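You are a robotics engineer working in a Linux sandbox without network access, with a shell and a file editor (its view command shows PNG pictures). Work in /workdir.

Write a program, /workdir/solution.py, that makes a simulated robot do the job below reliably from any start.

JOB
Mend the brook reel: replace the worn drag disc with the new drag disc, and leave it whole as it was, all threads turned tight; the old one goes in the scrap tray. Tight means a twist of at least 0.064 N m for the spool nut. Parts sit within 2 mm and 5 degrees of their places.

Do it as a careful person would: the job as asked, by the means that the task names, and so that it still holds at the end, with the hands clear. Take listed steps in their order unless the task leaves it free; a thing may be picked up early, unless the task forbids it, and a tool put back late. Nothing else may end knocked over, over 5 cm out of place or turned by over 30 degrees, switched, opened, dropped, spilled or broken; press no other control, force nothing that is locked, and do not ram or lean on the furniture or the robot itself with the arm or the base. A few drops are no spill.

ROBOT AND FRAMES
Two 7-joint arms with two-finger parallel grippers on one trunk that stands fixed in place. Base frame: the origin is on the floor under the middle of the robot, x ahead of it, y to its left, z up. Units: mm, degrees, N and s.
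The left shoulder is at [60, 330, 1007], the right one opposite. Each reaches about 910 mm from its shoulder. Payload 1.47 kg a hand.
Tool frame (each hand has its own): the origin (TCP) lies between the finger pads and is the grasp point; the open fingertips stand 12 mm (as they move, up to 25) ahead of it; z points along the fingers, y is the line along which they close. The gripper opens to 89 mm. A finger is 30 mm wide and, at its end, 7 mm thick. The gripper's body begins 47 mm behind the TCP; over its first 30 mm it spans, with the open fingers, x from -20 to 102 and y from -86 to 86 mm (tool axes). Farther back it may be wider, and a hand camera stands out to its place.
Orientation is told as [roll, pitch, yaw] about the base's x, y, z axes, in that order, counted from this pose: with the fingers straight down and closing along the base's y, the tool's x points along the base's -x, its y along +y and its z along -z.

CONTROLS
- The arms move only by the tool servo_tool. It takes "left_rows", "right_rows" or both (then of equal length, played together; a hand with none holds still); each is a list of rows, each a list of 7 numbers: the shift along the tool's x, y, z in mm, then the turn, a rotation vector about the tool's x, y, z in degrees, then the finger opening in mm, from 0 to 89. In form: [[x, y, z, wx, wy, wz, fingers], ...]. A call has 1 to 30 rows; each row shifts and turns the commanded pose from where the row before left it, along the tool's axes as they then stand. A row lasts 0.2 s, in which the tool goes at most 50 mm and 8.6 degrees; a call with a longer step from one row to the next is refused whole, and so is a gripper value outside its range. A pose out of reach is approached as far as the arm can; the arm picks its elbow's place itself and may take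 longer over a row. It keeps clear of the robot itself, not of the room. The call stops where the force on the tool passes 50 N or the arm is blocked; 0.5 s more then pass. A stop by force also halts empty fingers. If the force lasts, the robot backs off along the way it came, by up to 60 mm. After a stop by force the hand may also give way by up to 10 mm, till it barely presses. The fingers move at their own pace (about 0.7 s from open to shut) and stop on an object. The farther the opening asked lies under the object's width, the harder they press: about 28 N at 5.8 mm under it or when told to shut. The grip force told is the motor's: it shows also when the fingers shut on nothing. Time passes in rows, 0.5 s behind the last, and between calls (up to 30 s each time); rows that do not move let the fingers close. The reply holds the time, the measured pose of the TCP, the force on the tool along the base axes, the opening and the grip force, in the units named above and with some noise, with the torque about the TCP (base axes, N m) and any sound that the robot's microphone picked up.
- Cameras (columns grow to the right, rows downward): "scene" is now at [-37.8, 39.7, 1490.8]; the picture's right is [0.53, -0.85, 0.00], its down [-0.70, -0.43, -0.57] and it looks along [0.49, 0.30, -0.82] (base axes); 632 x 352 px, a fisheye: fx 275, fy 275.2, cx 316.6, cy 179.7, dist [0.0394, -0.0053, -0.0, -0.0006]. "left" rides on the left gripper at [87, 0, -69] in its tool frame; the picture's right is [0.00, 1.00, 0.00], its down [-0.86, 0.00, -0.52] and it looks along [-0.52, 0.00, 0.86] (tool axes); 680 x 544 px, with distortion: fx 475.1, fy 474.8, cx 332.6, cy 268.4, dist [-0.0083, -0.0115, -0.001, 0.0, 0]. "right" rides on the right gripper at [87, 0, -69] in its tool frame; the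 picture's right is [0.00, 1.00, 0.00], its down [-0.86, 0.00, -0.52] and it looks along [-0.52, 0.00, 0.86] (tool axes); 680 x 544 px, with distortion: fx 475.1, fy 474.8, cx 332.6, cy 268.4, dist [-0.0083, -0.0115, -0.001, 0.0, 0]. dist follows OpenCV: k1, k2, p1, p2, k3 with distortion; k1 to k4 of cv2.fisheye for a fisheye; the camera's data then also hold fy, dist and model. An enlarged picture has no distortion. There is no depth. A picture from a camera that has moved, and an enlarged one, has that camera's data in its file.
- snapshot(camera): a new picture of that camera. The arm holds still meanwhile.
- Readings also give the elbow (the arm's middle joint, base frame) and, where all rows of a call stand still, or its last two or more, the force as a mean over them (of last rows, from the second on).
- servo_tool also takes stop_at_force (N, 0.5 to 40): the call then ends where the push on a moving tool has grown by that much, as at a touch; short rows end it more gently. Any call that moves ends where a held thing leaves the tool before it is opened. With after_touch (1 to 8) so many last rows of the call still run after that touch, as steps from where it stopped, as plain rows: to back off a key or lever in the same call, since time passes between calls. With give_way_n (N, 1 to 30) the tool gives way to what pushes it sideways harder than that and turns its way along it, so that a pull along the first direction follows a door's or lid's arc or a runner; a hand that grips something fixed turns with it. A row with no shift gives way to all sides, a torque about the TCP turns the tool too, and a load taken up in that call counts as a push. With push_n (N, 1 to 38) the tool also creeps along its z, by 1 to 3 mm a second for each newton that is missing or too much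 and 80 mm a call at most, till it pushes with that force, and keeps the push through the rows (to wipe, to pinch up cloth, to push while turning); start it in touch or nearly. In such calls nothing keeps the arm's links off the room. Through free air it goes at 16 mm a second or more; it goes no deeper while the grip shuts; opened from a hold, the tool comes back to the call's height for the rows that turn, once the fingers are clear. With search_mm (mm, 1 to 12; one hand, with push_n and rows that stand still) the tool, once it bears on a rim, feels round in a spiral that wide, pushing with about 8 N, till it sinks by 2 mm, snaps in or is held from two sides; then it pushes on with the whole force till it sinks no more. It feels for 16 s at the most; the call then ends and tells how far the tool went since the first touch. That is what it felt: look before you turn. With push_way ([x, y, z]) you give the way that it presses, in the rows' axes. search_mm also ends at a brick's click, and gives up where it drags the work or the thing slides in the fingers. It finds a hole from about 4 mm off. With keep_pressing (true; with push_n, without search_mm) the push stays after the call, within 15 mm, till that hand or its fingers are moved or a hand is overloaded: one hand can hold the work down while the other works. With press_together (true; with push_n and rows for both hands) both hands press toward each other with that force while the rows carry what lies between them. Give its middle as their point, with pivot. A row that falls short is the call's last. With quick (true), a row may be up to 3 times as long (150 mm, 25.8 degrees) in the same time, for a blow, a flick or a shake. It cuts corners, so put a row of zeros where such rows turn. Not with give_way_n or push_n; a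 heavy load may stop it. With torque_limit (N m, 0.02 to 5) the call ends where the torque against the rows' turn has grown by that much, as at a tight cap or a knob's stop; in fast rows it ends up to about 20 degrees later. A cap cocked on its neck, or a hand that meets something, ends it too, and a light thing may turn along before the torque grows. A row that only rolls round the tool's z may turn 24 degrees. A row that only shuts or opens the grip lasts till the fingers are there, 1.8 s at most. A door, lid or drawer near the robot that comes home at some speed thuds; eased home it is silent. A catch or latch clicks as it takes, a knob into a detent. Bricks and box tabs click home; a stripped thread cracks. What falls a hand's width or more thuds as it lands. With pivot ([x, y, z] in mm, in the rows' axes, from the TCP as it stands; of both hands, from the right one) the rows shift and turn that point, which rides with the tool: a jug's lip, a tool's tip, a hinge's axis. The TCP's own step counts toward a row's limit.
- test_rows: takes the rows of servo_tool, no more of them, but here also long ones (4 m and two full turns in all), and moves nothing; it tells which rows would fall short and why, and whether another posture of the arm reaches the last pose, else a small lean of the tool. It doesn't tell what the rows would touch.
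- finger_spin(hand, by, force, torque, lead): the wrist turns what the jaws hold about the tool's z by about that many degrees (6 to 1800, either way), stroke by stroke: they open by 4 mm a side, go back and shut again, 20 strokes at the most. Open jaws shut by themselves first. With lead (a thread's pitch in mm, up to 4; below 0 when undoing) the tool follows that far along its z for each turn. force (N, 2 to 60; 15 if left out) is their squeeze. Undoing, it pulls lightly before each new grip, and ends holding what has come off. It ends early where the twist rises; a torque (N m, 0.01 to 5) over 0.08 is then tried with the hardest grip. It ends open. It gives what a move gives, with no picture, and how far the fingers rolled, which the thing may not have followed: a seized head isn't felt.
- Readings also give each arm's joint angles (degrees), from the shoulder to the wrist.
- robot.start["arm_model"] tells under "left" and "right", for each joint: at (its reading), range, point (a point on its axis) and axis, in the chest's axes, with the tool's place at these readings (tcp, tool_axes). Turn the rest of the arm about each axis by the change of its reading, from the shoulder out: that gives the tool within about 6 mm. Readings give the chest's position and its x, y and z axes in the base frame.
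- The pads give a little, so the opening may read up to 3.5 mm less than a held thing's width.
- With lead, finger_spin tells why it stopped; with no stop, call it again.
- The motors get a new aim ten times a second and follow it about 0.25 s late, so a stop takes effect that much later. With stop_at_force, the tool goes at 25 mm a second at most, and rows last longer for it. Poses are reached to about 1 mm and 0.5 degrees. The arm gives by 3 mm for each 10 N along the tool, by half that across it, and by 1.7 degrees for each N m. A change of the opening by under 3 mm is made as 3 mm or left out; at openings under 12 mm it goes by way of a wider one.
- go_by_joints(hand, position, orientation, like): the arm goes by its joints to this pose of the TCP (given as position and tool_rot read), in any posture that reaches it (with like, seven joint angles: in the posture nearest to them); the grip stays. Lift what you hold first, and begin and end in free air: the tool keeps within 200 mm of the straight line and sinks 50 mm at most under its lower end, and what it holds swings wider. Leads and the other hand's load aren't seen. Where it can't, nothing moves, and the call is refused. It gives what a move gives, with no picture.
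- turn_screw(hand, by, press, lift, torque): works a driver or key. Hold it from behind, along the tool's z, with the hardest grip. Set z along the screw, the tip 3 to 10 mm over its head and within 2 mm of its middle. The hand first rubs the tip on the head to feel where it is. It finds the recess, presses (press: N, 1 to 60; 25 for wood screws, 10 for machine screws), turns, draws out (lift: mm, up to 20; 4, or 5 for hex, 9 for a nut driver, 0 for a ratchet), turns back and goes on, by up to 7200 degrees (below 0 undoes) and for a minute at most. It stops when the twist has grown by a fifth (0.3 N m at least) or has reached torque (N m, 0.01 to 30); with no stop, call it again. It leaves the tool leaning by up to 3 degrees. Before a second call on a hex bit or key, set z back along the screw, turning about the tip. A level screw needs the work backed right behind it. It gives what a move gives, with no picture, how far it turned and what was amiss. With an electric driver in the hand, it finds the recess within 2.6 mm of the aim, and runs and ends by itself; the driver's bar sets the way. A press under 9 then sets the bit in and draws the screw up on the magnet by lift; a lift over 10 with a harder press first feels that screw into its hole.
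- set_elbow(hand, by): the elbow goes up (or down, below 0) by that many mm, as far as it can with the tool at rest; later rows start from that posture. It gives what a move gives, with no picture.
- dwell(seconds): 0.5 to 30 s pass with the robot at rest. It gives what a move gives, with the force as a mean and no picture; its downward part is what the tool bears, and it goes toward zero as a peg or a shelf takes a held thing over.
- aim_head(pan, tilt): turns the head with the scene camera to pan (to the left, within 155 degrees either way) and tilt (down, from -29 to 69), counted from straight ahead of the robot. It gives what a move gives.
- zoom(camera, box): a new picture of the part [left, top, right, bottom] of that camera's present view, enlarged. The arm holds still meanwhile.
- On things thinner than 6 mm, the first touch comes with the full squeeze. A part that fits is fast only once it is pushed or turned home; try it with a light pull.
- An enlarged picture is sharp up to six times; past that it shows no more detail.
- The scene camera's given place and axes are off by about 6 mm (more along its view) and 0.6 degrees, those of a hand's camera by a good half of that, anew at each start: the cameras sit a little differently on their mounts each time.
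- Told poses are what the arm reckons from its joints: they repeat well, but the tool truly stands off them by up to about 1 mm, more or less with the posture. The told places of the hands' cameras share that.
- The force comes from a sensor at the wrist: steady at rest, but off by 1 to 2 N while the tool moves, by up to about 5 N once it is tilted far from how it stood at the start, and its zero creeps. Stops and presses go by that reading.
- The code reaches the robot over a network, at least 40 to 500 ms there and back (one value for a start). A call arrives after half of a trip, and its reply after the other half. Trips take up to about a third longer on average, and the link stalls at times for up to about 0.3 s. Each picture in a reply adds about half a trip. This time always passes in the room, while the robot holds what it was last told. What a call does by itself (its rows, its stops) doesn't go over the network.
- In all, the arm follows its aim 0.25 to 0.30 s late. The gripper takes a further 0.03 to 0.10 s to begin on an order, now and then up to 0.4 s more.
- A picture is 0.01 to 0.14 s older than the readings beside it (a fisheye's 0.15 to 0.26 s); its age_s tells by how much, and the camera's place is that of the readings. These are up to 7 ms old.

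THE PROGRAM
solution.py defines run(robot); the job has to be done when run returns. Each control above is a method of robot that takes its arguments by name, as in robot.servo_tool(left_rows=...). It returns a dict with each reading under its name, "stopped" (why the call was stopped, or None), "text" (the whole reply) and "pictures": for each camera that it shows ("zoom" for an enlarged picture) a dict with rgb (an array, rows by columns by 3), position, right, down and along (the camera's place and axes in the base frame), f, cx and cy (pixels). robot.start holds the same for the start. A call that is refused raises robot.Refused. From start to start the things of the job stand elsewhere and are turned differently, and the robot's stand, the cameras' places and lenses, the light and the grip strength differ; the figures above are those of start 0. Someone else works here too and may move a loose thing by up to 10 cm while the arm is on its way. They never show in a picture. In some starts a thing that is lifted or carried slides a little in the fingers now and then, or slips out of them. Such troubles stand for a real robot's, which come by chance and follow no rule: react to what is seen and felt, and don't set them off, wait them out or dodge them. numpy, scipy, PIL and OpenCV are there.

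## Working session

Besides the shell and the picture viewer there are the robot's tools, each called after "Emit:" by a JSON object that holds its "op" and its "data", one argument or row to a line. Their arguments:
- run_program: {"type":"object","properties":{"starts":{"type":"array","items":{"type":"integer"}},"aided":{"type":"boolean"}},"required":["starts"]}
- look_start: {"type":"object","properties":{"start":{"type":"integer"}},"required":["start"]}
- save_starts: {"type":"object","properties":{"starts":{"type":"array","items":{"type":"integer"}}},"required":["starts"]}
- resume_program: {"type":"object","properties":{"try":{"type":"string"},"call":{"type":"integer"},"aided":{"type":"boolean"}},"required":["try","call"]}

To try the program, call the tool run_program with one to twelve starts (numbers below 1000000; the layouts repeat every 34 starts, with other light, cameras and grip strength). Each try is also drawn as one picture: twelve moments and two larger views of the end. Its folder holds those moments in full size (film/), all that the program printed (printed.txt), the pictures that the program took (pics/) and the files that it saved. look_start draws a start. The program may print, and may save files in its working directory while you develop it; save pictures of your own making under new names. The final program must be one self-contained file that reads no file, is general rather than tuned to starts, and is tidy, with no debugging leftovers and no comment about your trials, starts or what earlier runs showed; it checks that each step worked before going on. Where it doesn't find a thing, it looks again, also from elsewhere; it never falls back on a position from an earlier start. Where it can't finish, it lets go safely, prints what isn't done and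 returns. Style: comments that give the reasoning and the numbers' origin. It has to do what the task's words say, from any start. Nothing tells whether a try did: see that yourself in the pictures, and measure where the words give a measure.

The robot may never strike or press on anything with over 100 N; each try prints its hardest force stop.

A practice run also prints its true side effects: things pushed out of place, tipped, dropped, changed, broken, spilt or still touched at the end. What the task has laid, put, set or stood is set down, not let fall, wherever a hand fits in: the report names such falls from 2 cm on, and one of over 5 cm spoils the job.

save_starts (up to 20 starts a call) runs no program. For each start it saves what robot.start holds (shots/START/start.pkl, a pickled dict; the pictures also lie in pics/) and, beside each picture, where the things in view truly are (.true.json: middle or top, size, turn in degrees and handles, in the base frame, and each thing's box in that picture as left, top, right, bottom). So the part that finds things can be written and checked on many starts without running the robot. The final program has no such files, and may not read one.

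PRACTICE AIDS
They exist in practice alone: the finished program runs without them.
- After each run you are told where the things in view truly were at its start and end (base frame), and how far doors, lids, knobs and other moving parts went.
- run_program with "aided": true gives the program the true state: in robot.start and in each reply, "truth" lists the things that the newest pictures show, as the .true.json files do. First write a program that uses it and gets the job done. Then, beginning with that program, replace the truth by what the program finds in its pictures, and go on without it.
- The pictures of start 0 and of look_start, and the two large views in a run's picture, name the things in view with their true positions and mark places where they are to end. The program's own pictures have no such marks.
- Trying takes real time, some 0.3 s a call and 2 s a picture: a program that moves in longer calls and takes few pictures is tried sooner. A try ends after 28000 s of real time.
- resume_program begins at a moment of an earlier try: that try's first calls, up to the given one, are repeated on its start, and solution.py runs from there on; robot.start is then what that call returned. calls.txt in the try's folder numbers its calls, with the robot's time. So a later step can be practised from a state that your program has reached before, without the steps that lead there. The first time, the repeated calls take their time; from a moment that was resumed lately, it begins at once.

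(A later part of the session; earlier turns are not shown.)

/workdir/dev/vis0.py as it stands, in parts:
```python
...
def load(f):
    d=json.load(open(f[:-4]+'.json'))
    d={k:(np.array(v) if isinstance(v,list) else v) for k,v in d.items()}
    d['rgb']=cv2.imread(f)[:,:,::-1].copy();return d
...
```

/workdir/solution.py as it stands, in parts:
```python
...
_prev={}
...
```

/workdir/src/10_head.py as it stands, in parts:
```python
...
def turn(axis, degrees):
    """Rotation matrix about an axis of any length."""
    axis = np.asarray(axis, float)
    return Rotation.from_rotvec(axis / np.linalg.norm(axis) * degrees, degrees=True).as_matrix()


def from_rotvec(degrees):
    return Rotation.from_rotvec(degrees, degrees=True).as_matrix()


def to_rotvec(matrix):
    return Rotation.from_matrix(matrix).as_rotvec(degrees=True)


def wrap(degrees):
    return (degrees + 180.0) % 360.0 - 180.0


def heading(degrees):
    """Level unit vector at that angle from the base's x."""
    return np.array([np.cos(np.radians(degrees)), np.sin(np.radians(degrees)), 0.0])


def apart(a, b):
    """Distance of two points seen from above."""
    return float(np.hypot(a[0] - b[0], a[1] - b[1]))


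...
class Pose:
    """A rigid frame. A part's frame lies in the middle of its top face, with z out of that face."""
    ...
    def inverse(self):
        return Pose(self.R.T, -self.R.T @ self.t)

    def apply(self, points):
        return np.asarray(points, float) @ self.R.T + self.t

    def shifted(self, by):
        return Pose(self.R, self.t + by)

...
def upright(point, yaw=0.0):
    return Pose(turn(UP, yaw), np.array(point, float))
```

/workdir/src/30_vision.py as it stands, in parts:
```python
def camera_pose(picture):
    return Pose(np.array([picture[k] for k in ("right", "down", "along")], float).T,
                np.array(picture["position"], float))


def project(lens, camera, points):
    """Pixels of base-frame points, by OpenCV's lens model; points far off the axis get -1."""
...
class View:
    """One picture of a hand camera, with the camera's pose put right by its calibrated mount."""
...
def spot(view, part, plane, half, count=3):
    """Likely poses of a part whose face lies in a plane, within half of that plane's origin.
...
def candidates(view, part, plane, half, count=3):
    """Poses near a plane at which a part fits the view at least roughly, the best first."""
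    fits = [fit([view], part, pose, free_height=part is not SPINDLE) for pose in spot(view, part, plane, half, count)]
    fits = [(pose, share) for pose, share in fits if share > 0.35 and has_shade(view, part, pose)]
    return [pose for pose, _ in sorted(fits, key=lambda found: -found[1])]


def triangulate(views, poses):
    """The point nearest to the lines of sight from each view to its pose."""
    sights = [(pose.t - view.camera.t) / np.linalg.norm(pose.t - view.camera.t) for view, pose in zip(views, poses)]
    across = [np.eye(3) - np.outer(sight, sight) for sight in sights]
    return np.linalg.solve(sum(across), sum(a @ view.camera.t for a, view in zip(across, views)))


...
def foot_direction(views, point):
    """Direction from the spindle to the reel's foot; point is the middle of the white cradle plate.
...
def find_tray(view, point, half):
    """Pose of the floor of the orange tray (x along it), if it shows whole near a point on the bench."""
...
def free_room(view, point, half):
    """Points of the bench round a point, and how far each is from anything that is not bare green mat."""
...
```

```bash
cd /workdir; cat > src/40_arm.py <<'E'


class Mishap(Exception):
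    """A step did not work; it can be tried again after a fresh look."""


class Stuck(Exception):
    """The job cannot be finished."""


DOWN = np.diag([-1.0, 1.0, -1.0])   # tool axes at roll, pitch and yaw 0
REACH = 712.0       # of an upright tool near bench height, from the shoulder: 649 + 76 at the wrist, less a margin
MOST_LEAN = 24.0    # leant farther, the gripper's camera side comes down to the things on the bench


def tool_turn(yaw, lean=0.0):
    """Tool axes with the fingers down, leant away from the camera's side by lean."""
    return turn(UP, yaw) @ turn((0, 1, 0), -lean) @ DOWN


def finger_length(opening):
    """How far the fingertips stand ahead of the TCP; measured by touching the bench at these openings."""
    return float(np.interp(opening, [0, 16, 30, 45, 59, 70, 89], [24.4, 25.3, 24.9, 23.7, 21.4, 18.7, 12.3]))


class Arm:
    """One arm with its gripper and camera. Moves start from the measured pose, so errors do not add up."""

    def __init__(self, robot, side):
        self.robot, self.side = robot, side
        self.sign = 1 if side == "left" else -1
        self.reply = robot.start
        self.shoulder = np.array(robot.start["chest position"]) + (60, 330 * self.sign, 0)
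        self.lens = robot.start["pictures"][side]
        self.told_mount = self.pose.inverse() @ camera_pose(self.lens)
        self.mount = Pose(np.eye(3), np.zeros(3))
        self.opening = 89.0
        self.load = None        # the part in the fingers
        self.grasp = None       # its pose in the tool frame
        self.parked = False

    def read(self, name):
        return self.reply[f"{self.side}_{name}"]

    @property
    def pose(self):
        axes = Rotation.from_euler("xyz", self.read("tool_rot"), degrees=True).as_matrix() @ DOWN
        return Pose(axes, np.array(self.read("position"), float))

    # ---- reach

    def outward(self, point):
        return float(np.degrees(np.arctan2(*(point - self.shoulder)[1::-1])))

    def easy_yaw(self, point):
        """The least inward yaw at a point that keeps the last joint off its stop (it meets it at 12 degrees)."""
        return self.outward(point) + 14 * self.sign

    def lean(self, point):
        """Outward lean needed to grip at a point. The 247 mm from wrist to TCP gain 4.2 mm a degree."""
        beyond = apart(point, self.shoulder) - REACH
        return 0.0 if beyond <= 0 else (beyond + 9) / 4.2

    def vantage(self, point, height, aside=0.0):
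        """An upright pose over a point, or as near to that as the arm reaches, to look at it from."""
        span = min(apart(point, self.shoulder), REACH - 10 - 0.15 * max(height - 80, 0))
        outward = self.outward(point)
        place = self.shoulder + span * heading(outward) + aside * heading(outward + 90)
        return Pose(tool_turn(self.easy_yaw(point)), np.array([*place[:2], point[2] + height]))

    # ---- motion

    def play(self, steps, **guard):
        """Run rows of six at the present opening. Returns whether a guard or a force stopped them."""
        rows = [[*map(float, step), float(self.opening)] for step in steps]
        self.parked = False
        for first in range(0, len(rows), 30):
            self.reply = self.robot.servo_tool(**{f"{self.side}_rows": rows[first:first + 30]}, **guard)
            stopped = self.reply["stopped"]
            # The pads read up to 3.5 mm under a part's width.
            if self.load and ("left the tool" in (stopped or "") or abs(self.read("width") - self.load.width) > 3.5):
                raise Mishap(f"the {self.load.name} slipped from the fingers")
            if stopped and not guard:
                raise Mishap(f"the {self.side} arm was stopped: {stopped}")
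            if stopped:
                return True
        return False

    def move(self, goal, step=40.0, **guard):
        """Go straight to a pose, by at most step mm and 8 degrees a row."""
        pose = self.pose
        shift, twist = pose.R.T @ (goal.t - pose.t), to_rotvec(pose.R.T @ goal.R)
        count = int(np.ceil(max(np.linalg.norm(shift) / step, np.linalg.norm(twist) / 8, 1)))
        return self.play([[*(from_rotvec(twist * k / count).T @ shift / count), *(twist / count)]
                          for k in range(count)], **guard)

    def settle(self, goal, within=0.35):
        """Take up the joints' play, which is about 1 mm."""
        for _ in range(4):
            if np.abs(goal.t - self.pose.t).max() <= within and np.abs(to_rotvec(self.pose.R.T @ goal.R)).max() < 0.6:
                return
            self.move(goal)
        if np.linalg.norm(goal.t - self.pose.t) > 3:
            raise Mishap(f"the {self.side} arm does not reach its aim")

    def rise(self, height, step=40.0):
        """Go straight up till the TCP is at least at that height."""
        if self.pose.t[2] < height - 1:
            self.move(self.pose.shifted(UP * (height - self.pose.t[2])), step)

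    def feel(self, goal, step=1.5):
        """Go slowly till a touch. 3 N is just above the sensor's error in motion; with the servo's lag
        of a row and a half, rows of 1.5 mm press with some 7 N. Returns whether it touched."""
        return self.move(goal, step, stop_at_force=3)

    def roll(self, degrees, step=22.5, lead=0.0, **guard):
        """Turn about the tool's z, clockwise from above, while advancing lead mm along it."""
        count = int(np.ceil(abs(degrees) / step))
        stopped = self.play([[0, 0, 0, 0, 0, degrees / count]] * count, **guard)
        if lead and not stopped:
            self.play([[0, 0, lead, 0, 0, 0]])
        return stopped

    def open(self, opening):
        self.load, self.opening = None, min(opening, 89.0)
        self.play([np.zeros(6)])

    def grip(self, part):
        """Close on a part. Asking for 10 mm less than its width gives the full 28 N."""
        self.opening, self.load = part.width - 10, part
        self.play([np.zeros(6)] * 2)

    def park(self):
        """Up and back to the arm's own side, out of the other one's way, elbow up."""
        if self.parked:
            return
        home = Pose(tool_turn(25 * self.sign), self.shoulder + (400, 0, -10))
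        self.rise(home.t[2] - 120)
        try:
            # With the wrist's joint near -150 the tool has half a turn of inward yaw ahead of it.
            self.reply = self.robot.go_by_joints(hand=self.side, position=home.t.tolist(),
                                                 orientation=[0, 0, 25 * self.sign], like=[0, 0, 0, 100, 0, 80, -150])
        except self.robot.Refused:
            self.move(home)
        self.parked = True

    # ---- camera

    def snapshot(self):
        self.reply = self.robot.snapshot(camera=self.side)
        return View(self.reply["pictures"][self.side], self.mount)

    def look(self, point, half):
        """An enlarged picture of what lies within half of a point."""
        camera = self.pose @ self.told_mount @ self.mount
        size = np.array(self.lens["rgb"].shape[1::-1])
        # Past six times, enlarging shows no more.
        share = np.clip(2 * half * self.lens["f"] / np.linalg.norm(point - camera.t) / size[1], 1 / 6, 1)
        corner = np.clip(project(self.lens, camera, point) - share * size / 2, 0, size * (1 - share))
        self.reply = self.robot.zoom(camera=self.side, box=[int(v) for v in (*corner, *(corner + share * size))])
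        return View(self.reply["pictures"]["zoom"], self.mount)

    def tool_in(self, view):
        """The tool's pose when a picture was taken; the camera's data have more digits than the readings."""
        return view.told @ self.told_mount.inverse()
E
cat > src/50_bench.py <<'E'


class Bench:
    """The two arms and what they have seen: finds the reel, the loose parts, the tray and free room."""

    def __init__(self, robot):
        self.arms = [Arm(robot, "left"), Arm(robot, "right")]
        self.height = 730.0     # a usual bench, as a first guess; it is then felt on the nut
        self.worker = None      # the arm nearer to the reel; only it reaches the reel upright
        self.reel = None        # pose of the spool's face as found
        self.spindle = None     # the spindle's axis at bench height; the reel has 1 mm of play in its cradle
        self.foot = None        # direction from the spindle to the reel's foot
        self.tray = None
        self.places = {}        # where each part was seen last

    def level(self, point, over=0.0):
        """The point that lies so high over the bench, above or below the given one."""
        return np.array([point[0], point[1], self.height + over])

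    def nearest_arm(self, point):
        return min(self.arms, key=lambda arm: apart(point, arm.shoulder))

    def travel(self, arm, goal, opening=89.0):
        """Take an empty hand to a pose, with the fingertips 10 mm over the highest thing, the nut."""
        for other in self.arms:
            if other is not arm:
                other.park()
        safe = self.height + NUT.seat + 35
        if apart(arm.pose.t, goal.t) > 3:
            arm.rise(safe)
        arm.opening = opening
        arm.move(goal.shifted(UP * max(safe - goal.t[2], 0)))
        if goal.t[2] < safe:
            arm.move(goal)

    def overview(self, arm, point):
        """A whole picture from 210 mm up. It shows some 200 mm to each side of the point and beyond it."""
        back = 60 * heading(arm.outward(point))
        self.travel(arm, arm.vantage(self.level(point) - back, 210))
        return arm.snapshot()

    def sweep(self, near):
        """Overviews of a point and then of the bench round it, near ones first: (arm, view, middle)."""
        grid = [np.array([x, y, self.height]) for x in (620, 740) for y in (-320, -160, 0, 160, 320)]
        for point in [self.level(near)] + sorted(grid, key=lambda point: apart(point, near)):
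            arm = self.nearest_arm(point)
            yield arm, self.overview(arm, point), point + (40, 0, 0)

    # ---- the reel

    def find_reel(self):
        for arm in self.arms:
            arm.park()
        # The sweep starts in the middle of what both arms reach.
        for arm, view, middle in self.sweep(np.array([660.0, 0.0, 0.0])):
            for other_height in (0, 25, -25):
                plane = upright(self.level(middle, SPOOL.seat + other_height))
                for guess in candidates(view, SPOOL, plane, 240, 2):
                    self.worker = self.nearest_arm(guess.t)
                    spool = self.study(self.worker, SPOOL, guess)
                    if spool is not None and spool.tilt < 5:
                        self.reel = upright(spool.t, spool.yaw)
                        self.height = spool.t[2] - SPOOL.seat
                        return
        raise Stuck("the reel was not found")

    def sight_spool(self, arm, poses):
        """Views of the spool in the reel from these tool poses, with its pose as each shows it."""
        sightings = []
        for pose in poses:
            self.travel(arm, pose)
            view = arm.look(self.reel.t, 60)
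            for guess in spot(view, SPOOL, upright(self.reel.t), 15, 1):
                spool, share = fit([view], SPOOL, guess, True, True)
                if share > 0.5:
                    sightings.append((view, spool))
        if len(sightings) < len(poses) - 1:
            raise Mishap("the spool is not seen well enough to calibrate a camera")
        return sightings

    def feel_height(self):
        """Touch the nut's top with nearly shut fingers. That gives all heights in the tool's own terms."""
        arm = self.worker
        top = Pose(tool_turn(arm.easy_yaw(self.reel.t)), self.level(self.spindle, NUT.seat + finger_length(7)))
        self.travel(arm, top.shifted(UP * 14), opening=7)
        for _ in range(3):
            # The uncalibrated camera's heights are off by up to 8 mm. A second touch must bear out the first.
            if not arm.feel(top.shifted(UP * -10), step=1.0):
                break
            first = arm.pose.t[2]
            arm.rise(first + 3)
            if arm.feel(top.shifted(UP * -10), step=0.6) and abs(arm.pose.t[2] - first) < 0.7:
                self.height += arm.pose.t[2] - top.t[2]
                arm.rise(first + 10)
                return
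        raise Mishap("the nut was not felt on the reel")

    def calibrate_cameras(self):
        """The cameras sit up to 8 mm off their told places; the spindle needs 1 mm. The spool is the target."""
        arm = self.worker
        yaw = arm.easy_yaw(self.reel.t)
        inward = -30 * heading(yaw)
        poses = [Pose(tool_turn(yaw + roll * arm.sign), self.reel.t + shift + UP * height) for roll, shift, height in
                 ((0, 0, 55), (0, inward, 75), (0, 0, 90), (40, 0, 90), (80, 0, 90), (80, 0, 55), (40, 0, 55))]
        sightings = self.sight_spool(arm, poses)
        self.spindle = self.level(calibrate(sightings, self.reel)[1].t)
        self.feel_height()
        arm.mount, self.reel, error = calibrate(sightings, upright(self.level(self.spindle, SPOOL.seat), self.reel.yaw))
        if error > 0.3:
            raise Mishap("the views of the spool do not agree")
        self.spindle = self.level(self.reel.t)
        self.foot = foot_direction([View(view.picture, arm.mount) for view, _ in sightings], self.spindle + UP * 5)
        for part in (NUT, SPOOL, WORN):
            self.places[part] = upright(self.level(self.spindle, part.seat), self.reel.yaw)

        helper = next(other for other in self.arms if other is not arm)
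        poses = [helper.vantage(self.reel.t, height, aside) for height, aside in ((150, 0), (100, -25), (100, 25))]
        helper.mount, _, _ = calibrate(self.sight_spool(helper, poses), self.reel, known=True)

    def sight_spindle(self):
        """Look where the bare spindle now stands."""
        arm, tip = self.worker, self.level(self.spindle, SPINDLE.seat)
        for height, aside in ((70, 0), (95, 25), (95, -25)):
            self.travel(arm, arm.vantage(tip, height, aside))
            view = arm.look(tip, 20)
            for guess in spot(view, SPINDLE, upright(tip), 4):
                pose, share = fit([view], SPINDLE, guess)
                if share > 0.75 and apart(pose.t, self.reel.t) < 4:
                    self.spindle = self.level(pose.t)
                    return
        raise Mishap("the spindle is not seen in its place")

    # ---- loose things

    def study(self, arm, part, guess):
        """The pose of a part that lies face up near a guess, from two close views; None if it is not there."""
        views, poses = [], []
        for aside in (-30, 30):
            self.travel(arm, arm.vantage(guess.t, 85, aside))
            views.append(arm.look(guess.t, part.width / 2 + 22))
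            poses += candidates(views[-1], part, upright(guess.t), 20)[:1]
            if len(poses) < len(views):
                return None
        guess = Pose(poses[0].R, triangulate(views, poses))
        pose, share = fit(views, part, guess, free_height=True)
        tilted, tilted_share = fit(views, part, pose, free_height=True, free_tilt=True)
        if tilted_share > share + 0.1:
            pose, share = tilted, tilted_share
        return pose if share > 0.55 else None

    def locate(self, part, choose_arm):
        """Where a part is now: close up where it was last, else by a search. choose_arm maps a point to an arm."""
        def guesses():
            last = self.places.get(part)
            if last is not None:
                yield last
            for _, view, middle in self.sweep(self.spindle - (50, 0, 0) if last is None else last.t):
                yield from candidates(view, part, upright(self.level(middle, part.height)), 240)[:2]
                if last is not None:
                    yield from candidates(view, part, upright(self.level(self.spindle, part.seat)), 30)[:1]

        for guess in guesses():
            arm = choose_arm(guess.t)
            if arm.lean(guess.t) < 2 * MOST_LEAN and -8 < guess.t[2] - self.height < 80:
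                pose = self.study(arm, part, guess)
                if pose is not None and -3 < pose.t[2] - self.height - part.height < 50:
                    self.places[part] = pose
                    return pose
        raise Stuck(f"the {part.name} was not found")

    def locate_tray(self):
        for _, view, middle in self.sweep(self.spindle - (50, 0, 0) if self.tray is None else self.tray.t):
            tray = find_tray(view, middle, 280)
            if tray is not None:
                self.tray = tray
                return tray
        raise Stuck("the scrap tray was not found")

    def free_place(self, part, source, carrier, taker):
        """A place for a part on the bare mat, near source, that both these arms reach upright."""
        focus = self.level(source)
        for arm in (carrier, taker) * 5:
            focus -= max(apart(focus, arm.shoulder) - REACH + 50, 0) * heading(arm.outward(focus))
        points, room = free_room(self.overview(carrier, focus), focus, 220)
        # Beside the part there should be room for the open fingers, and some more for their knuckles.
        score = 6 * np.minimum(room, part.width / 2 + 26) - np.linalg.norm(points - self.level(source), axis=-1)
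        for arm in (carrier, taker):
            score[np.linalg.norm((points - arm.shoulder)[..., :2], axis=-1) > REACH - 12] = -np.inf
        score[room < part.width / 2 + 10] = -np.inf
        if np.isinf(score.max()):
            raise Mishap(f"there is no room on the mat for the {part.name}")
        return points[np.unravel_index(score.argmax(), score.shape)]
E
cat > src/60_job.py <<'E'


class Mender(Bench):
    """The job. Every transfer is repeated until a look shows the part where it should be."""

    def __init__(self, robot):
        super().__init__(robot)
        self.undone = 0.0       # degrees by which the nut has been turned loose
        self.tight = False

    # ---- where a part is

    def on_spindle(self, pose):
        return apart(pose.t, self.spindle) < 3.5

    def seated(self, part, pose):
        # Heights from two views are good to about 1 mm.
        return self.on_spindle(pose) and abs(pose.t[2] - self.height - part.seat) < 2 and pose.tilt < 5

    def clear_of_reel(self, part, pose):
        """Off the cradle plate, which is 100 mm square."""
        return np.abs(upright(self.spindle, self.foot).inverse().apply(pose.t)[:2]).max() > 50 + part.width / 2

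    def in_tray(self, part, pose):
        if apart(pose.t, self.tray.t) > 150:
            return False
        offset = self.locate_tray().inverse().apply(pose.t)
        return np.all(np.abs(offset[:2]) < np.array(TRAY_SIZE) / 2 - 12) and offset[2] < part.height + 4

    # ---- handling

    def reel_yaw(self):
        """The tool's yaw that puts the fingers between the frame's pillars, within the wrist's inward range."""
        sign = self.worker.sign
        return sign * ((sign * self.foot + 20) % 180 - 20)

    def inset(self, part):
        """Where along the tool's x a disc is held: 2 mm toward the foot the fingers miss the near pillars."""
        return 2 * np.cos(np.radians(self.reel_yaw() - self.foot)) if part in (NEW, WORN) else 0.0

    def grip_yaw(self, arm, part, pose):
        """The yaw to take a part with: one that the wrist allows and that keeps the fingers off its neighbours."""
        if self.on_spindle(pose):
            return self.reel_yaw()
        easy = arm.easy_yaw(pose.t)
        if arm.lean(pose.t):
            return easy
        if part is SPOOL:
            # Held so, it goes back into the reel with its knob where it was.
            yaw = easy + wrap(self.reel_yaw() + pose.yaw - self.reel.yaw - easy)
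            if -8 < (yaw - easy) * arm.sign < 100:
                return yaw
        things = [(self.spindle, 55), (self.tray.t, 50)] if apart(pose.t, self.tray.t) > 45 else [(self.spindle, 55)]
        things += [(place.t, other.width / 2) for other, place in self.places.items() if other is not part]

        def room(yaw):
            fingers = [pose.t + side * (part.width / 2 + 15) * heading(yaw + 90) for side in (-1, 1)]
            return min(25, *(apart(finger, middle) - radius for finger in fingers for middle, radius in things))

        return max((easy + arm.sign * inward for inward in range(0, 91, 15)), key=room)

    def grip_pose(self, part, pose, yaw, lean=0.0, depth=None):
        """The tool's pose to grip a part. Leant, the fingers take it by their low corner, 9 mm from their middle."""
        axes = tool_turn(yaw, lean)
        depth = (depth or part.depth) - 6 * np.sin(np.radians(lean))
        contact = (9 if lean else self.inset(part), 0, finger_length(part.width))
        return Pose(axes, pose.t - UP * depth - axes @ contact)

    def reach_round(self, arm, part, tool):
        """Bring the open fingers down round a part."""
        above = tool.shifted(UP * (part.depth + 6))
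        self.travel(arm, above, part.width + part.spare)
        arm.settle(above, within=0.5)
        if arm.feel(tool, step=2.5) and arm.pose.t[2] > tool.t[2] + 1.5:
            raise Mishap(f"the fingers met something over the {part.name}")
        arm.settle(tool, within=0.5)

    def pick(self, arm, part, pose):
        """Take hold of a part and note how it sits in the fingers. Returns the tool's yaw and lean."""
        if part is NUT and self.on_spindle(pose):
            return self.unscrew(), 0.0
        yaw, lean = self.grip_yaw(arm, part, pose), 0.0 if self.on_spindle(pose) else arm.lean(pose.t)
        if lean > MOST_LEAN:
            raise Stuck(f"the {part.name} lies out of reach")
        if self.on_spindle(pose) and part is not SPOOL:
            pose = upright((*self.spindle[:2], pose.t[2]))
        self.reach_round(arm, part, self.grip_pose(part, pose, yaw, lean))
        arm.grip(part)
        # The jaws have drawn the part to their middle.
        arm.grasp = arm.pose.inverse() @ pose
        arm.grasp.t[1] = 0
        if part is not WORN:
            view = arm.look(pose.t, part.width / 2 + 8)
            seen, share = fit([view], part, arm.tool_in(view) @ arm.grasp)
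            if share > 0.5:
                arm.grasp = arm.tool_in(view).inverse() @ seen
        return yaw, lean

    def carry(self, arm, point, axes):
        """Carry the load's face to above a point, no higher than what stands in the way, so that a slip does
        no harm. Returns the tool's pose that would bring the face to the point itself."""
        part, start = arm.load, (arm.pose @ arm.grasp).t
        goal = Pose(axes, point - axes @ arm.grasp.t)
        way = np.linspace(start, point, 30)
        things = [(self.level(self.spindle, SPINDLE.seat), 45)]
        things += [(place.t + UP * (KNOB_HEIGHT if other is SPOOL else 0), other.width / 2)
                   for other, place in self.places.items() if other is not part]
        tops = [top[2] for top, radius in things if min(apart(top, at) for at in way) < radius + part.width / 2 + 15]
        # The tray is always cleared, as someone may have moved it.
        face = max([self.height + TRAY_HEIGHT] + tops) + 5 + part.height
        if self.on_spindle(upright(start)):
            arm.settle(arm.pose)
        arm.rise(arm.pose.t[2] + face - start[2], step=8)
        self.places[part] = upright(point)
        arm.move(goal.shifted(UP * (face - point[2])), step=15)
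        return goal

    def release(self, arm, part):
        arm.open(part.width + part.spare)
        arm.rise(arm.pose.t[2] + part.depth + 12, step=10)

    def put_down(self, arm, point, axes):
        """Set the load down on the bench or in the tray; point is the ground under it."""
        part = arm.load
        goal = self.carry(arm, point + UP * part.height, axes)
        # Anything unforeseen is lower than the tray, and is felt on the way down.
        touched = arm.feel(goal.shifted(UP * 6), step=4) or arm.feel(goal.shifted(UP * -4))
        if touched and arm.pose.t[2] > goal.t[2] + 9:
            raise Mishap(f"the {part.name} met something on its way down")
        self.places[part] = upright(point + UP * part.height, (arm.pose @ arm.grasp).yaw)
        self.release(arm, part)

    def check_grasp(self, arm):
        """Look whether the load has slid in the fingers, and follow it if it has."""
        part = arm.load
        view = arm.look((arm.pose @ arm.grasp).t, part.width / 2 + 8)
        expected = arm.tool_in(view) @ arm.grasp
        seen, share = fit([view], part, expected)
        if share > 0.55 and np.linalg.norm(seen.t - expected.t) < 0.4:
            return
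        trials = [fit([view], part, expected.shifted(UP * -drop), True, True) for drop in (0, 2, 4, 6)]
        seen, share = max(trials, key=lambda trial: trial[1])
        if share < 0.55 or seen.tilt > 6:
            raise Mishap(f"the {part.name} sits askew in the fingers")
        arm.grasp = arm.tool_in(view).inverse() @ seen

    def thread_on(self, arm, rest):
        """Lower the load over the spindle till its face is at rest (a height over the bench)."""
        part, axes = arm.load, tool_turn(self.reel_yaw())
        self.carry(arm, self.level(self.spindle, rest), axes)
        # The spindle's cone takes up 2 mm; if the part lands on the tip, places round it are tried.
        for shift in [np.zeros(3)] * 2 + [1.5 * heading(angle) for angle in (0, 180, 90, 270)]:
            self.check_grasp(arm)
            goal = Pose(axes, self.level(self.spindle, rest) + shift - axes @ arm.grasp.t)
            above = goal.shifted(UP * (SPINDLE.seat + 2 + part.height - rest))
            arm.move(above)
            arm.settle(above)
            if arm.feel(goal.shifted(UP * -3), step=0.7 if part is NUT else 1.5) and arm.pose.t[2] < goal.t[2] + 1.5:
                return
            arm.rise(above.t[2] + 2, step=8)
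        raise Mishap(f"the {part.name} does not go onto the spindle")

    def let_go(self, arm):
        """After a mishap: set down whatever the fingers may still hold, open them and draw back."""
        part, arm.load = arm.load, None
        if part is not None:
            if arm.read("width") > arm.opening + 3:
                if apart(arm.pose.t, self.spindle) < 70 and arm.pose.t[2] > self.height + SPINDLE.seat + 25:
                    arm.move(arm.pose.shifted(self.level(self.spare_place) - self.level(arm.pose.t)), step=15)
                arm.feel(Pose(arm.pose.R, self.level(arm.pose.t, finger_length(part.width))), step=2.5)
            self.places[part] = upright(self.level(arm.pose.t, part.height))
            arm.open(part.width + part.spare)
        arm.rise(self.height + NUT.seat + 35, step=10)

    # ---- the nut

    def stroke_start(self, clockwise):
        """Open fingers round the nut's top, 1.3 mm over the knob, at the start of a quarter turn."""
        arm = self.worker
        yaw = self.reel_yaw() + (90 * arm.sign if clockwise == (arm.sign > 0) else 0)
        return self.grip_pose(NUT, upright(self.level(self.spindle, NUT.seat)), yaw, depth=4.7)

    def unscrew(self):
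        """Turn the nut off by quarter turns; ends holding it free. Returns the tool's yaw."""
        arm, start = self.worker, self.stroke_start(clockwise=False)
        self.tight = False
        self.reach_round(arm, NUT, start)
        while self.undone < 360 * (THREAD_TURNS + 3):
            arm.grip(NUT)
            arm.roll(-90)
            self.undone += 90
            if self.undone >= 360 * THREAD_TURNS:
                # The reel lies loose in its cradle: while the thread holds, it follows a small lift.
                gripped = arm.pose
                arm.move(gripped.shifted(UP * 3.5), step=2)
                view = arm.look(self.reel.t, 40)
                spool, share = fit([view], SPOOL, self.reel, True, True)
                if share > 0.3 and spool.t[2] < self.reel.t[2] + 1.5:
                    arm.grasp = gripped.inverse() @ upright(self.level(self.spindle, NUT.seat + 0.7 * THREAD_TURNS))
                    return start.yaw + 270
                arm.move(gripped, step=2)
            arm.open(NUT.width + NUT.spare)
            arm.roll(90)
            arm.settle(start, within=0.7)
        raise Mishap("the nut does not come off")

    def twist(self):
        """The torque about the vertical at rest; the mean of three readings is good to 0.006 N m."""
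        arm, readings = self.worker, []
        for _ in range(3):
            arm.reply = arm.robot.dwell(seconds=0.5)
            readings.append(arm.read("torque")[2])
        return float(np.mean(readings))

    def screw_down(self):
        """Turn the held nut, which rests on the spindle's tip, down to the spool and tight."""
        arm, start = self.worker, self.stroke_start(clockwise=True)
        self.undone = 360 * THREAD_TURNS
        arm.move(arm.pose.shifted(UP * -0.8))
        # The running torque is under 0.02 N m, so a rise of 0.04 is the nut meeting the spool.
        while not arm.roll(90, step=10, torque_limit=0.04):
            self.undone -= 90
            if self.undone < -360 * 2:
                raise Mishap("the nut does not take the thread")
            arm.open(NUT.width + NUT.spare)
            arm.roll(-90)
            arm.settle(start, within=0.7)
            arm.grip(NUT)
        arm.open(NUT.width + NUT.spare)
        arm.move(Pose(start.R, arm.pose.t))
        arm.settle(start, within=0.5)
        zero = self.twist()
        arm.grip(NUT)
        # Twice the twist asked for leaves room for the sensor's error, and the pads slip not far above that.
        most = 0.0
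        for _ in range(22):
            arm.roll(3)
            most = max(most, abs(self.twist() - zero))
            if most > 2 * TIGHT:
                break
        self.tight = most > 1.35 * TIGHT
        self.release(arm, NUT)

    # ---- transfers

    def to_mat(self, part, pose, carrier, taker):
        self.spare_place = self.free_place(part, pose.t, carrier, taker)
        yaw, lean = self.pick(carrier, part, pose)
        # With the same lean it comes down level.
        self.put_down(carrier, self.spare_place, tool_turn(carrier.easy_yaw(self.spare_place), lean))

    def to_side(self, part, pose, arm):
        self.to_mat(part, pose, arm, self.worker)

    def to_tray(self, part, pose, arm):
        self.locate_tray()
        taker = self.tray_arm()
        if arm is not taker:
            return self.to_mat(part, pose, arm, taker)
        self.spare_place = self.tray.t
        self.pick(arm, part, pose)
        self.put_down(arm, self.tray.t, tool_turn(arm.easy_yaw(self.tray.t), min(arm.lean(self.tray.t), MOST_LEAN)))

    def to_spindle(self, part, pose, arm):
        if arm is not self.worker or (arm.lean(pose.t) and not self.on_spindle(pose)) or pose.tilt > 4:
            return self.to_mat(part, pose, arm, self.worker)
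        if not self.on_spindle(pose):
            self.spare_place = self.level(pose.t)
            self.sight_spindle()
            pose = self.locate(part, lambda point: arm)
        self.pick(arm, part, pose)
        if part is NUT:
            # Before it takes the thread, the nut rests on the spindle's cone, 6.3 mm over its seat.
            self.thread_on(arm, NUT.seat + 6.3, self.stroke_start(clockwise=True).R)
            self.screw_down()
        else:
            self.thread_on(arm, part.seat, tool_turn(self.reel_yaw()))
            self.release(arm, part)

    def tray_arm(self):
        """Up to 12 degrees of lean a disc is still set down gently; farther off, the other hand takes over."""
        return self.worker if self.worker.lean(self.tray.t) < 12 else self.nearest_arm(self.tray.t)

    def bring(self, part, transfer, done):
        """Look, and transfer the part, until it is seen to be done."""
        def choose_arm(point):
            if apart(point, self.spindle) < 30:
                return self.worker
            wished = self.tray_arm() if part is WORN else self.worker
            return self.nearest_arm(point) if wished.lean(point) else wished

        for _ in range(10):
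            try:
                pose = self.locate(part, choose_arm)
                if done(part, pose):
                    return
                transfer(part, pose, choose_arm(pose.t))
            except Mishap as mishap:
                self.recover(mishap)
        raise Stuck(f"the {part.name} could not be brought to its place")

    def recover(self, mishap):
        print(f"Trying again: {mishap}.")
        for arm in self.arms:
            if not arm.parked:
                self.let_go(arm)

    # ---- the steps

    def prepare(self):
        """Find all that the job needs before the reel is opened."""
        for _ in range(3):
            try:
                self.find_reel()
                self.calibrate_cameras()
                self.locate_tray()
                return
            except Mishap as mishap:
                self.recover(mishap)
        raise Stuck("the reel could not be measured")

    def steps(self):
        yield "find the reel and the scrap tray", self.prepare
        yield "have the new drag disc at hand", lambda: self.bring(
            NEW, self.to_side, lambda part, pose: not self.worker.lean(pose.t))
        yield "take off the spool nut", lambda: self.bring(NUT, self.to_side, self.clear_of_reel)
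        yield "take off the spool", lambda: self.bring(SPOOL, self.to_side, self.clear_of_reel)
        yield "put the worn drag disc in the scrap tray", lambda: self.bring(WORN, self.to_tray, self.in_tray)
        yield "fit the new drag disc", lambda: self.bring(NEW, self.to_spindle, self.seated)
        yield "fit the spool", lambda: self.bring(SPOOL, self.to_spindle, self.seated)
        yield "turn the spool nut on tight", lambda: self.bring(
            NUT, self.to_spindle, lambda part, pose: self.tight and self.seated(part, pose))


def run(robot):
    mender = Mender(robot)
    steps = list(mender.steps())
    try:
        while steps:
            steps[0][1]()
            steps.pop(0)
        print("The reel is mended.")
    except (Stuck, Mishap, robot.Refused) as reason:
        print(f"Stopped: {reason}. Not done: {'; '.join(name for name, _ in steps)}.")
    for arm in mender.arms:
        try:
            mender.let_go(arm)
            arm.park()
        except (Mishap, robot.Refused) as reason:
            print(f"The {arm.side} hand is not drawn back: {reason}.")
E
python3 - <<'E'
import re
p='/workdir/src/60_job.py';s=open(p).read()
s=s.replace('''    def thread_on(self, arm, rest):
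        """Lower the load over the spindle till its face is at rest (a height over the bench)."""
        part, axes = arm.load, tool_turn(self.reel_yaw())
''','''    def thread_on(self, arm, rest, axes):
        """Lower the load over the spindle till its face is at rest (a height over the bench)."""
        part = arm.load
''')
s=s.replace('''        if self.on_spindle(upright(start)):
            arm.settle(arm.pose)
''','')
s=s.replace("        self.tight = False\n\n    # ---- where","        self.tight = False\n        self.spare_place = None     # where the part in hand can be set down if need be\n\n    # ---- where")
open(p,'w').write(s)
E
cat > dev/hook.py <<'E'


# ======== development logging ========
import time as _time, traceback as _tb
_L=open('log.txt','w');_R=[None];_prev={};_n=[0]
np.set_printoptions(precision=1,suppress=True,linewidth=250)
def _f(x):
    if isinstance(x,Pose): return 'P(%.1f %.1f %.1f y%.1f t%.1f)'%(*x.t,x.yaw,x.tilt)
    if isinstance(x,Part): return x.name.split()[0] if x is not NUT else 'nut'
    if isinstance(x,Arm): return x.side
    if isinstance(x,View): return 'V'
    if isinstance(x,(float,np.floating)): return '%.2f'%x
    if isinstance(x,np.ndarray): return str(x) if x.size<5 else 'A'
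    if isinstance(x,(list,tuple)): return '['+' '.join(_f(v) for v in x)+']'
    if callable(x): return getattr(x,'__name__','f')
    return str(x)
def _w(s): _L.write(s+'\n');_L.flush()
class _Robot:
    def __init__(s,r): s._r=r;s.start=r.start;s.Refused=r.Refused
    def __getattr__(s,name):
        def call(**kw):
            rep=getattr(s._r,name)(**kw);_n[0]+=1
            side=kw.get('hand') or kw.get('camera') or ('left' if 'left_rows' in kw else 'right' if 'right_rows' in kw else _R[0]);_R[0]=side
            ex=[l[:110] for l in rep['text'].split('\n') if l and not l.startswith(('left_','right_','chest','head','time_s','right joints','left joints'))] if name not in('zoom','snapshot') else ''
            tr=[]
            for t in rep.get('truth',[]):
                if 'size' in t and any(n in t['name'] for n in('spool','disc','frame','tray')):
                    v=' '.join('%d'%x for x in (*(t.get('centre') or t['top']),t['yaw'],t.get('tilt',0)))
                    if _prev.get(t['name'])!=v: tr.append(t['name']+' '+v)
                    _prev[t['name']]=v
            rows=kw.get(side+'_rows')
            _w('    #%d %s t%.1f %s %s %s %s F%s T%s w%s/%s J7 %d %s'%(_n[0],name[:5],rep['time_s'],side[0],'' if rows is None else 'n%d %s'%(len(rows),np.sum(rows,0)[:6]),rep[side+'_position'],rep[side+'_tool_rot'],rep[side+'_contact_force'],rep[side+'_torque'][2],rep[side+'_width'],rep[side+'_grasp_force'],rep[side+'_joint angles'][6],ex or ''))
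            if tr:_w('      TRUE '+'; '.join(tr))
            return rep
        return call
def _wrap(owner,name,enter=True):
    g=owner[name] if isinstance(owner,dict) else getattr(owner,name)
    def h(*a,**k):
        b=a if isinstance(owner,dict) else a[1:]
        if enter:_w('> %s %s'%(name,' '.join(_f(x) for x in b)))
        try: r=g(*a,**k)
        except Exception as e:
            _w('! %s %r'%(name,e));raise
        if not enter or r is not None:_w('< %s %s = %s'%(name,'' if enter else ' '.join(_f(x) for x in b[1:]),_f(r)))
        return r
    h.__name__=name
    if isinstance(owner,dict): owner[name]=h
    else: setattr(owner,name,h)
for _m in [k for c in (Bench,Mender) for k,v in vars(c).items() if callable(v) and k not in('__init__','level','nearest_arm','travel','sweep','steps','on_spindle','reel_yaw','inset','grip_pose','stroke_start','tray_arm','overview')]: _wrap(Mender,_m)
for _m in('fit','find_tray','foot_direction'): _wrap(globals(),_m,False)
_cal=calibrate
def calibrate(*a,**k):
    r=_cal(*a,**k);_w('< calibrate %s %s %s %.3f'%(r[0].t,np.round(to_rotvec(r[0].R)*10,1),_f(r[1]),r[2]));return r
_run=run
def run(robot):
    try:_run(_Robot(robot))
    except Exception:
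        _w(_tb.format_exc());print(_tb.format_exc()[-600:])
E
cat > build.sh <<'E'
#!/bin/bash
cd /workdir; cat src/*.py > solution.py
[ "$1" = dev ] && cat dev/hook.py >> solution.py
python3 -m py_compile solution.py && wc -l solution.py
E
chmod +x build.sh; ./build.sh dev
```

```text
1134 solution.py
```

Emit:
{"op": "run_program", "data": {
  "starts": [1,11],
  "aided": true
}}

```text
start 1: the program ran to its end; ended at 6 s after 4 calls; force stops 0; side effects: none; picture: runs/015_start1/film.png
truly, at the start (base frame, mm): new drag disc middle [637.0, -114.0, 734.0], turned 142.0 degrees; reel spool middle [710.0, 45.0, 759.0], turned -130.0 degrees; spool nut middle [710.0, 45.0, 775.0], turned -90.0 degrees; scrap tray top [733.0, 200.0, 734.0], turned -91.0 degrees; exhaust header middle [616.0, -305.0, 745.0], turned -80.0 degrees; wind deflector middle [615.0, -384.0, 739.0], turned -104.0 degrees; roll cage middle [700.0, -290.0, 753.0], turned -85.0 degrees; paste tub middle [610.0, 440.0, 746.0], turned -78.0 degrees
truly, at the end (base frame, mm): new drag disc middle [637.0, -114.0, 734.0], turned 142.0 degrees; reel spool middle [710.0, 45.0, 759.0], turned -130.0 degrees; spool nut middle [710.0, 45.0, 775.0], turned -90.0 degrees; scrap tray top [733.0, 200.0, 734.0], turned -91.0 degrees; reel frame middle [716.0, 45.0, 754.0], turned -90.0 degrees; scrap tray middle [733.0, 200.0, 741.0], turned -91.0 degrees; exhaust header middle [616.0, -305.0, 745.0], turned -80.0 degrees; wind deflector middle [615.0, -384.0, 739.0], turned -104.0 degrees; brook reel leaflet middle [916.0, 71.0, 863.0], turned -86.0 degrees; small wing middle [608.0, -470.0, 738.0], turned -95.0 degrees; roll cage middle [700.0, -290.0, 753.0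], turned -85.0 degrees; racing seat middle [700.0, -375.0, 747.0], turned -100.0 degrees; fuel tank middle [700.0, -460.0, 737.0], turned -82.0 degrees; thin wheel middle [795.0, -377.0, 751.0], turned -90.0 degrees; parachute pack middle [795.0, -290.0, 739.0], turned -75.0 degrees; thin wheel middle [795.0, -449.0, 751.0], turned -90.0 degrees
truly, parts that move: brown carton right bottom flap turns from 90 (shut) to 0 (open) degrees: -0 at the start, -0 to -0 on the way, -0 at the end; brown carton back bottom flap turns from 90 (shut) to 0 (open) degrees: 0 at the start, 0 to 0 on the way, 0 at the end; brown carton right wall turns from 90 (shut) to 0 (open) degrees: 2 at the start, 2 to 2 on the way, 2 at the end
self.reply = self.robot.snapshot(camera=self.side)
                 ~~~~~~~~~~~~~~~~~~~^^^^^^^^^^^^^^^^^^
  File "solution.py", line 1108, in call
    _w('    #%d %s t%.1f %s %s %s %s F%s T%s w%s/%s J7 %d %s'%(_n[0],name[:5],rep['time_s'],side[0],'' if rows is None else 'n%d %s'%(len(rows),np.sum(rows,0)[:6]),rep[side+'_position'],rep[side+'_tool_rot'],rep[side+'_contact_force'],rep[side+'_torque'][2],rep[side+'_width'],rep[side+'_grasp_force'],rep[side+'_joint angles'][6],ex or ''))
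                                                                              ~~~^^^^^^^^^^
KeyError: 'time_s'

start 11: the program ran to its end; ended at 9 s after 4 calls; force stops 0; side effects: none; picture: runs/015_start11/film.png
truly, at the start (base frame, mm): new drag disc middle [599.0, -163.0, 734.0], turned -135.0 degrees; reel spool middle [710.0, -55.0, 759.0], turned -130.0 degrees; spool nut middle [710.0, -55.0, 775.0], turned -90.0 degrees; scrap tray top [626.0, 146.0, 734.0], turned -112.0 degrees; paste tub middle [610.0, 340.0, 746.0], turned -78.0 degrees; scrap tray middle [626.0, 146.0, 741.0], turned -112.0 degrees; leader packet middle [700.0, 334.0, 744.0], turned -98.0 degrees; brown carton right bottom flap middle [608.0, 510.0, 734.0], turned to -0.0 degrees (shut 90.0, open 0.0); nymph case middle [800.0, 338.0, 743.0], turned -84.0 degrees; brown carton back bottom flap middle [604.0, 540.0, 741.0], turned to 0.0 degrees (shut 90.0, open 0.0); brown carton right wall middle [685.0, 510.0, 734.0], turned to 2.0 degrees (shut 90.0, open 0.0); exhaust header middle [616.0, -405.0, 745.0], turned -80.0 degrees; reel frame middle [716.0, -55.0, 754.0], turned -90.0 degrees
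truly, at the end (base frame, mm): new drag disc middle [599.0, -163.0, 734.0], turned -135.0 degrees; reel spool middle [710.0, -55.0, 759.0], turned -130.0 degrees; spool nut middle [710.0, -55.0, 775.0], turned -90.0 degrees; scrap tray top [626.0, 146.0, 734.0], turned -112.0 degrees; reel frame middle [716.0, -55.0, 754.0], turned -90.0 degrees; scrap tray middle [626.0, 146.0, 741.0], turned -112.0 degrees; paste tub middle [610.0, 340.0, 746.0], turned -78.0 degrees; brook reel leaflet middle [906.0, -71.0, 863.0], turned -79.0 degrees; leader packet middle [700.0, 334.0, 744.0], turned -98.0 degrees; brown carton right bottom flap middle [608.0, 510.0, 734.0], turned to -0.0 degrees (shut 90.0, open 0.0); brown carton back bottom flap middle [604.0, 540.0, 741.0], turned to 0.0 degrees (shut 90.0, open 0.0); brown carton right wall middle [685.0, 510.0, 734.0], turned to 2.0 degrees (shut 90.0, open 0.0); brown carton back wall middle [685.0, 540.0, 741.0], turned to 178.0 degrees (shut 90.0, open 0.0); roll cage middle [700.0, -390.0, 753.0], turned -85.0 degrees; nymph case middle [800.0, 338.0, 743.0], turned -84.0 degrees; exhaust header middle [616.0, -405.0, 745.0], turned -80.0 degrees
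truly, parts that move: brown carton right bottom flap turns from 90 (shut) to 0 (open) degrees: -0 at the start, -0 to -0 on the way, -0 at the end; brown carton back bottom flap turns from 90 (shut) to 0 (open) degrees: 0 at the start, 0 to 0 on the way, 0 at the end; brown carton right wall turns from 90 (shut) to 0 (open) degrees: 2 at the start, 2 to 2 on the way, 2 at the end; brown carton back wall turns from 90 (shut) to 0 (open) degrees: 178 at the start, 178 to 178 on the way, 178 at the end
self.reply = self.robot.snapshot(camera=self.side)
                 ~~~~~~~~~~~~~~~~~~~^^^^^^^^^^^^^^^^^^
  File "solution.py", line 1108, in call
    _w('    #%d %s t%.1f %s %s %s %s F%s T%s w%s/%s J7 %d %s'%(_n[0],name[:5],rep['time_s'],side[0],'' if rows is None else 'n%d %s'%(len(rows),np.sum(rows,0)[:6]),rep[side+'_position'],rep[side+'_tool_rot'],rep[side+'_contact_force'],rep[side+'_torque'][2],rep[side+'_width'],rep[side+'_grasp_force'],rep[side+'_joint angles'][6],ex or ''))
                                                                              ~~~^^^^^^^^^^
KeyError: 'time_s'
```

```bash
cd /workdir; python3 - <<'E'
p='/workdir/src/40_arm.py';s=open(p).read()
s=s.replace('''        self.reply = self.robot.snapshot(camera=self.side)
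        return View(self.reply["pictures"][self.side], self.mount)''','''        return View(self.robot.snapshot(camera=self.side)["pictures"][self.side], self.mount)''')
s=s.replace('''        self.reply = self.robot.zoom(camera=self.side, box=[int(v) for v in (*corner, *(corner + share * size))])
        return View(self.reply["pictures"]["zoom"], self.mount)''','''        reply = self.robot.zoom(camera=self.side, box=[int(v) for v in (*corner, *(corner + share * size))])
        return View(reply["pictures"]["zoom"], self.mount)''')
open(p,'w').write(s)
p='/workdir/dev/hook.py';s=open(p).read()
s=s.replace("            _w('    #%d %s t%.1f","            if 'time_s' not in rep:_w('    #%d %s'%(_n[0],name))\n            else:_w('    #%d %s t%.1f")
open(p,'w').write(s)
E
./build.sh dev; wc -l src/*
```

```text
1134 solution.py
   71 src/10_head.py
   38 src/20_parts.py
  261 src/30_vision.py
  164 src/40_arm.py
  192 src/50_bench.py
  349 src/60_job.py
 1075 total
```

Emit:
{"op": "run_program", "data": {
  "starts": [1],
  "aided": true
}}

```text
start 1: the program ran to its end; ended at 794 s after 608 calls; force stops 0; side effects: none; picture: runs/016_start1/film.png
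truly, at the start (base frame, mm): new drag disc middle [637.0, -114.0, 734.0], turned 142.0 degrees; reel spool middle [710.0, 45.0, 759.0], turned -130.0 degrees; spool nut middle [710.0, 45.0, 775.0], turned -90.0 degrees; scrap tray top [733.0, 200.0, 734.0], turned -91.0 degrees; exhaust header middle [616.0, -305.0, 745.0], turned -80.0 degrees; wind deflector middle [615.0, -384.0, 739.0], turned -104.0 degrees; roll cage middle [700.0, -290.0, 753.0], turned -85.0 degrees; paste tub middle [610.0, 440.0, 746.0], turned -78.0 degrees
truly, at the end (base frame, mm): reel spool middle [711.0, 45.0, 759.0], turned -132.0 degrees; spool nut middle [712.0, 45.0, 775.0], turned -23.0 degrees; worn drag disc middle [734.0, 200.0, 738.0], turned -84.0 degrees; scrap tray top [733.0, 200.0, 734.0], turned -91.0 degrees; exhaust header middle [616.0, -305.0, 745.0], turned -80.0 degrees; wind deflector middle [615.0, -384.0, 739.0], turned -104.0 degrees; paste tub middle [610.0, 440.0, 746.0], turned -78.0 degrees; small wing middle [608.0, -470.0, 738.0], turned -95.0 degrees; roll cage middle [700.0, -290.0, 753.0], turned -85.0 degrees; racing seat middle [700.0, -375.0, 747.0], turned -100.0 degrees; leader packet middle [700.0, 434.0, 744.0], turned -98.0 degrees; fuel tank middle [700.0, -460.0, 737.0], turned -82.0 degrees; scrap tray middle [733.0, 200.0, 741.0], turned -91.0 degrees; thin wheel middle [795.0, -377.0, 751.0], turned -90.0 degrees; parachute pack middle [795.0, -290.0, 739.0], turned -75.0 degrees; brown carton back bottom flap middle [604.0, 640.0, 741.0], turned to 0.0 degrees (shut 90.0, open 0.0)
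truly, parts that move: brown carton right bottom flap turns from 90 (shut) to 0 (open) degrees: -0 at the start, -0 to -0 on the way, -0 at the end; brown carton back bottom flap turns from 90 (shut) to 0 (open) degrees: 0 at the start, 0 to 0 on the way, 0 at the end; brown carton right wall turns from 90 (shut) to 0 (open) degrees: 2 at the start, 2 to 2 on the way, 2 at the end
Trying again: the spool does not go onto the spindle.
The reel is mended.
```

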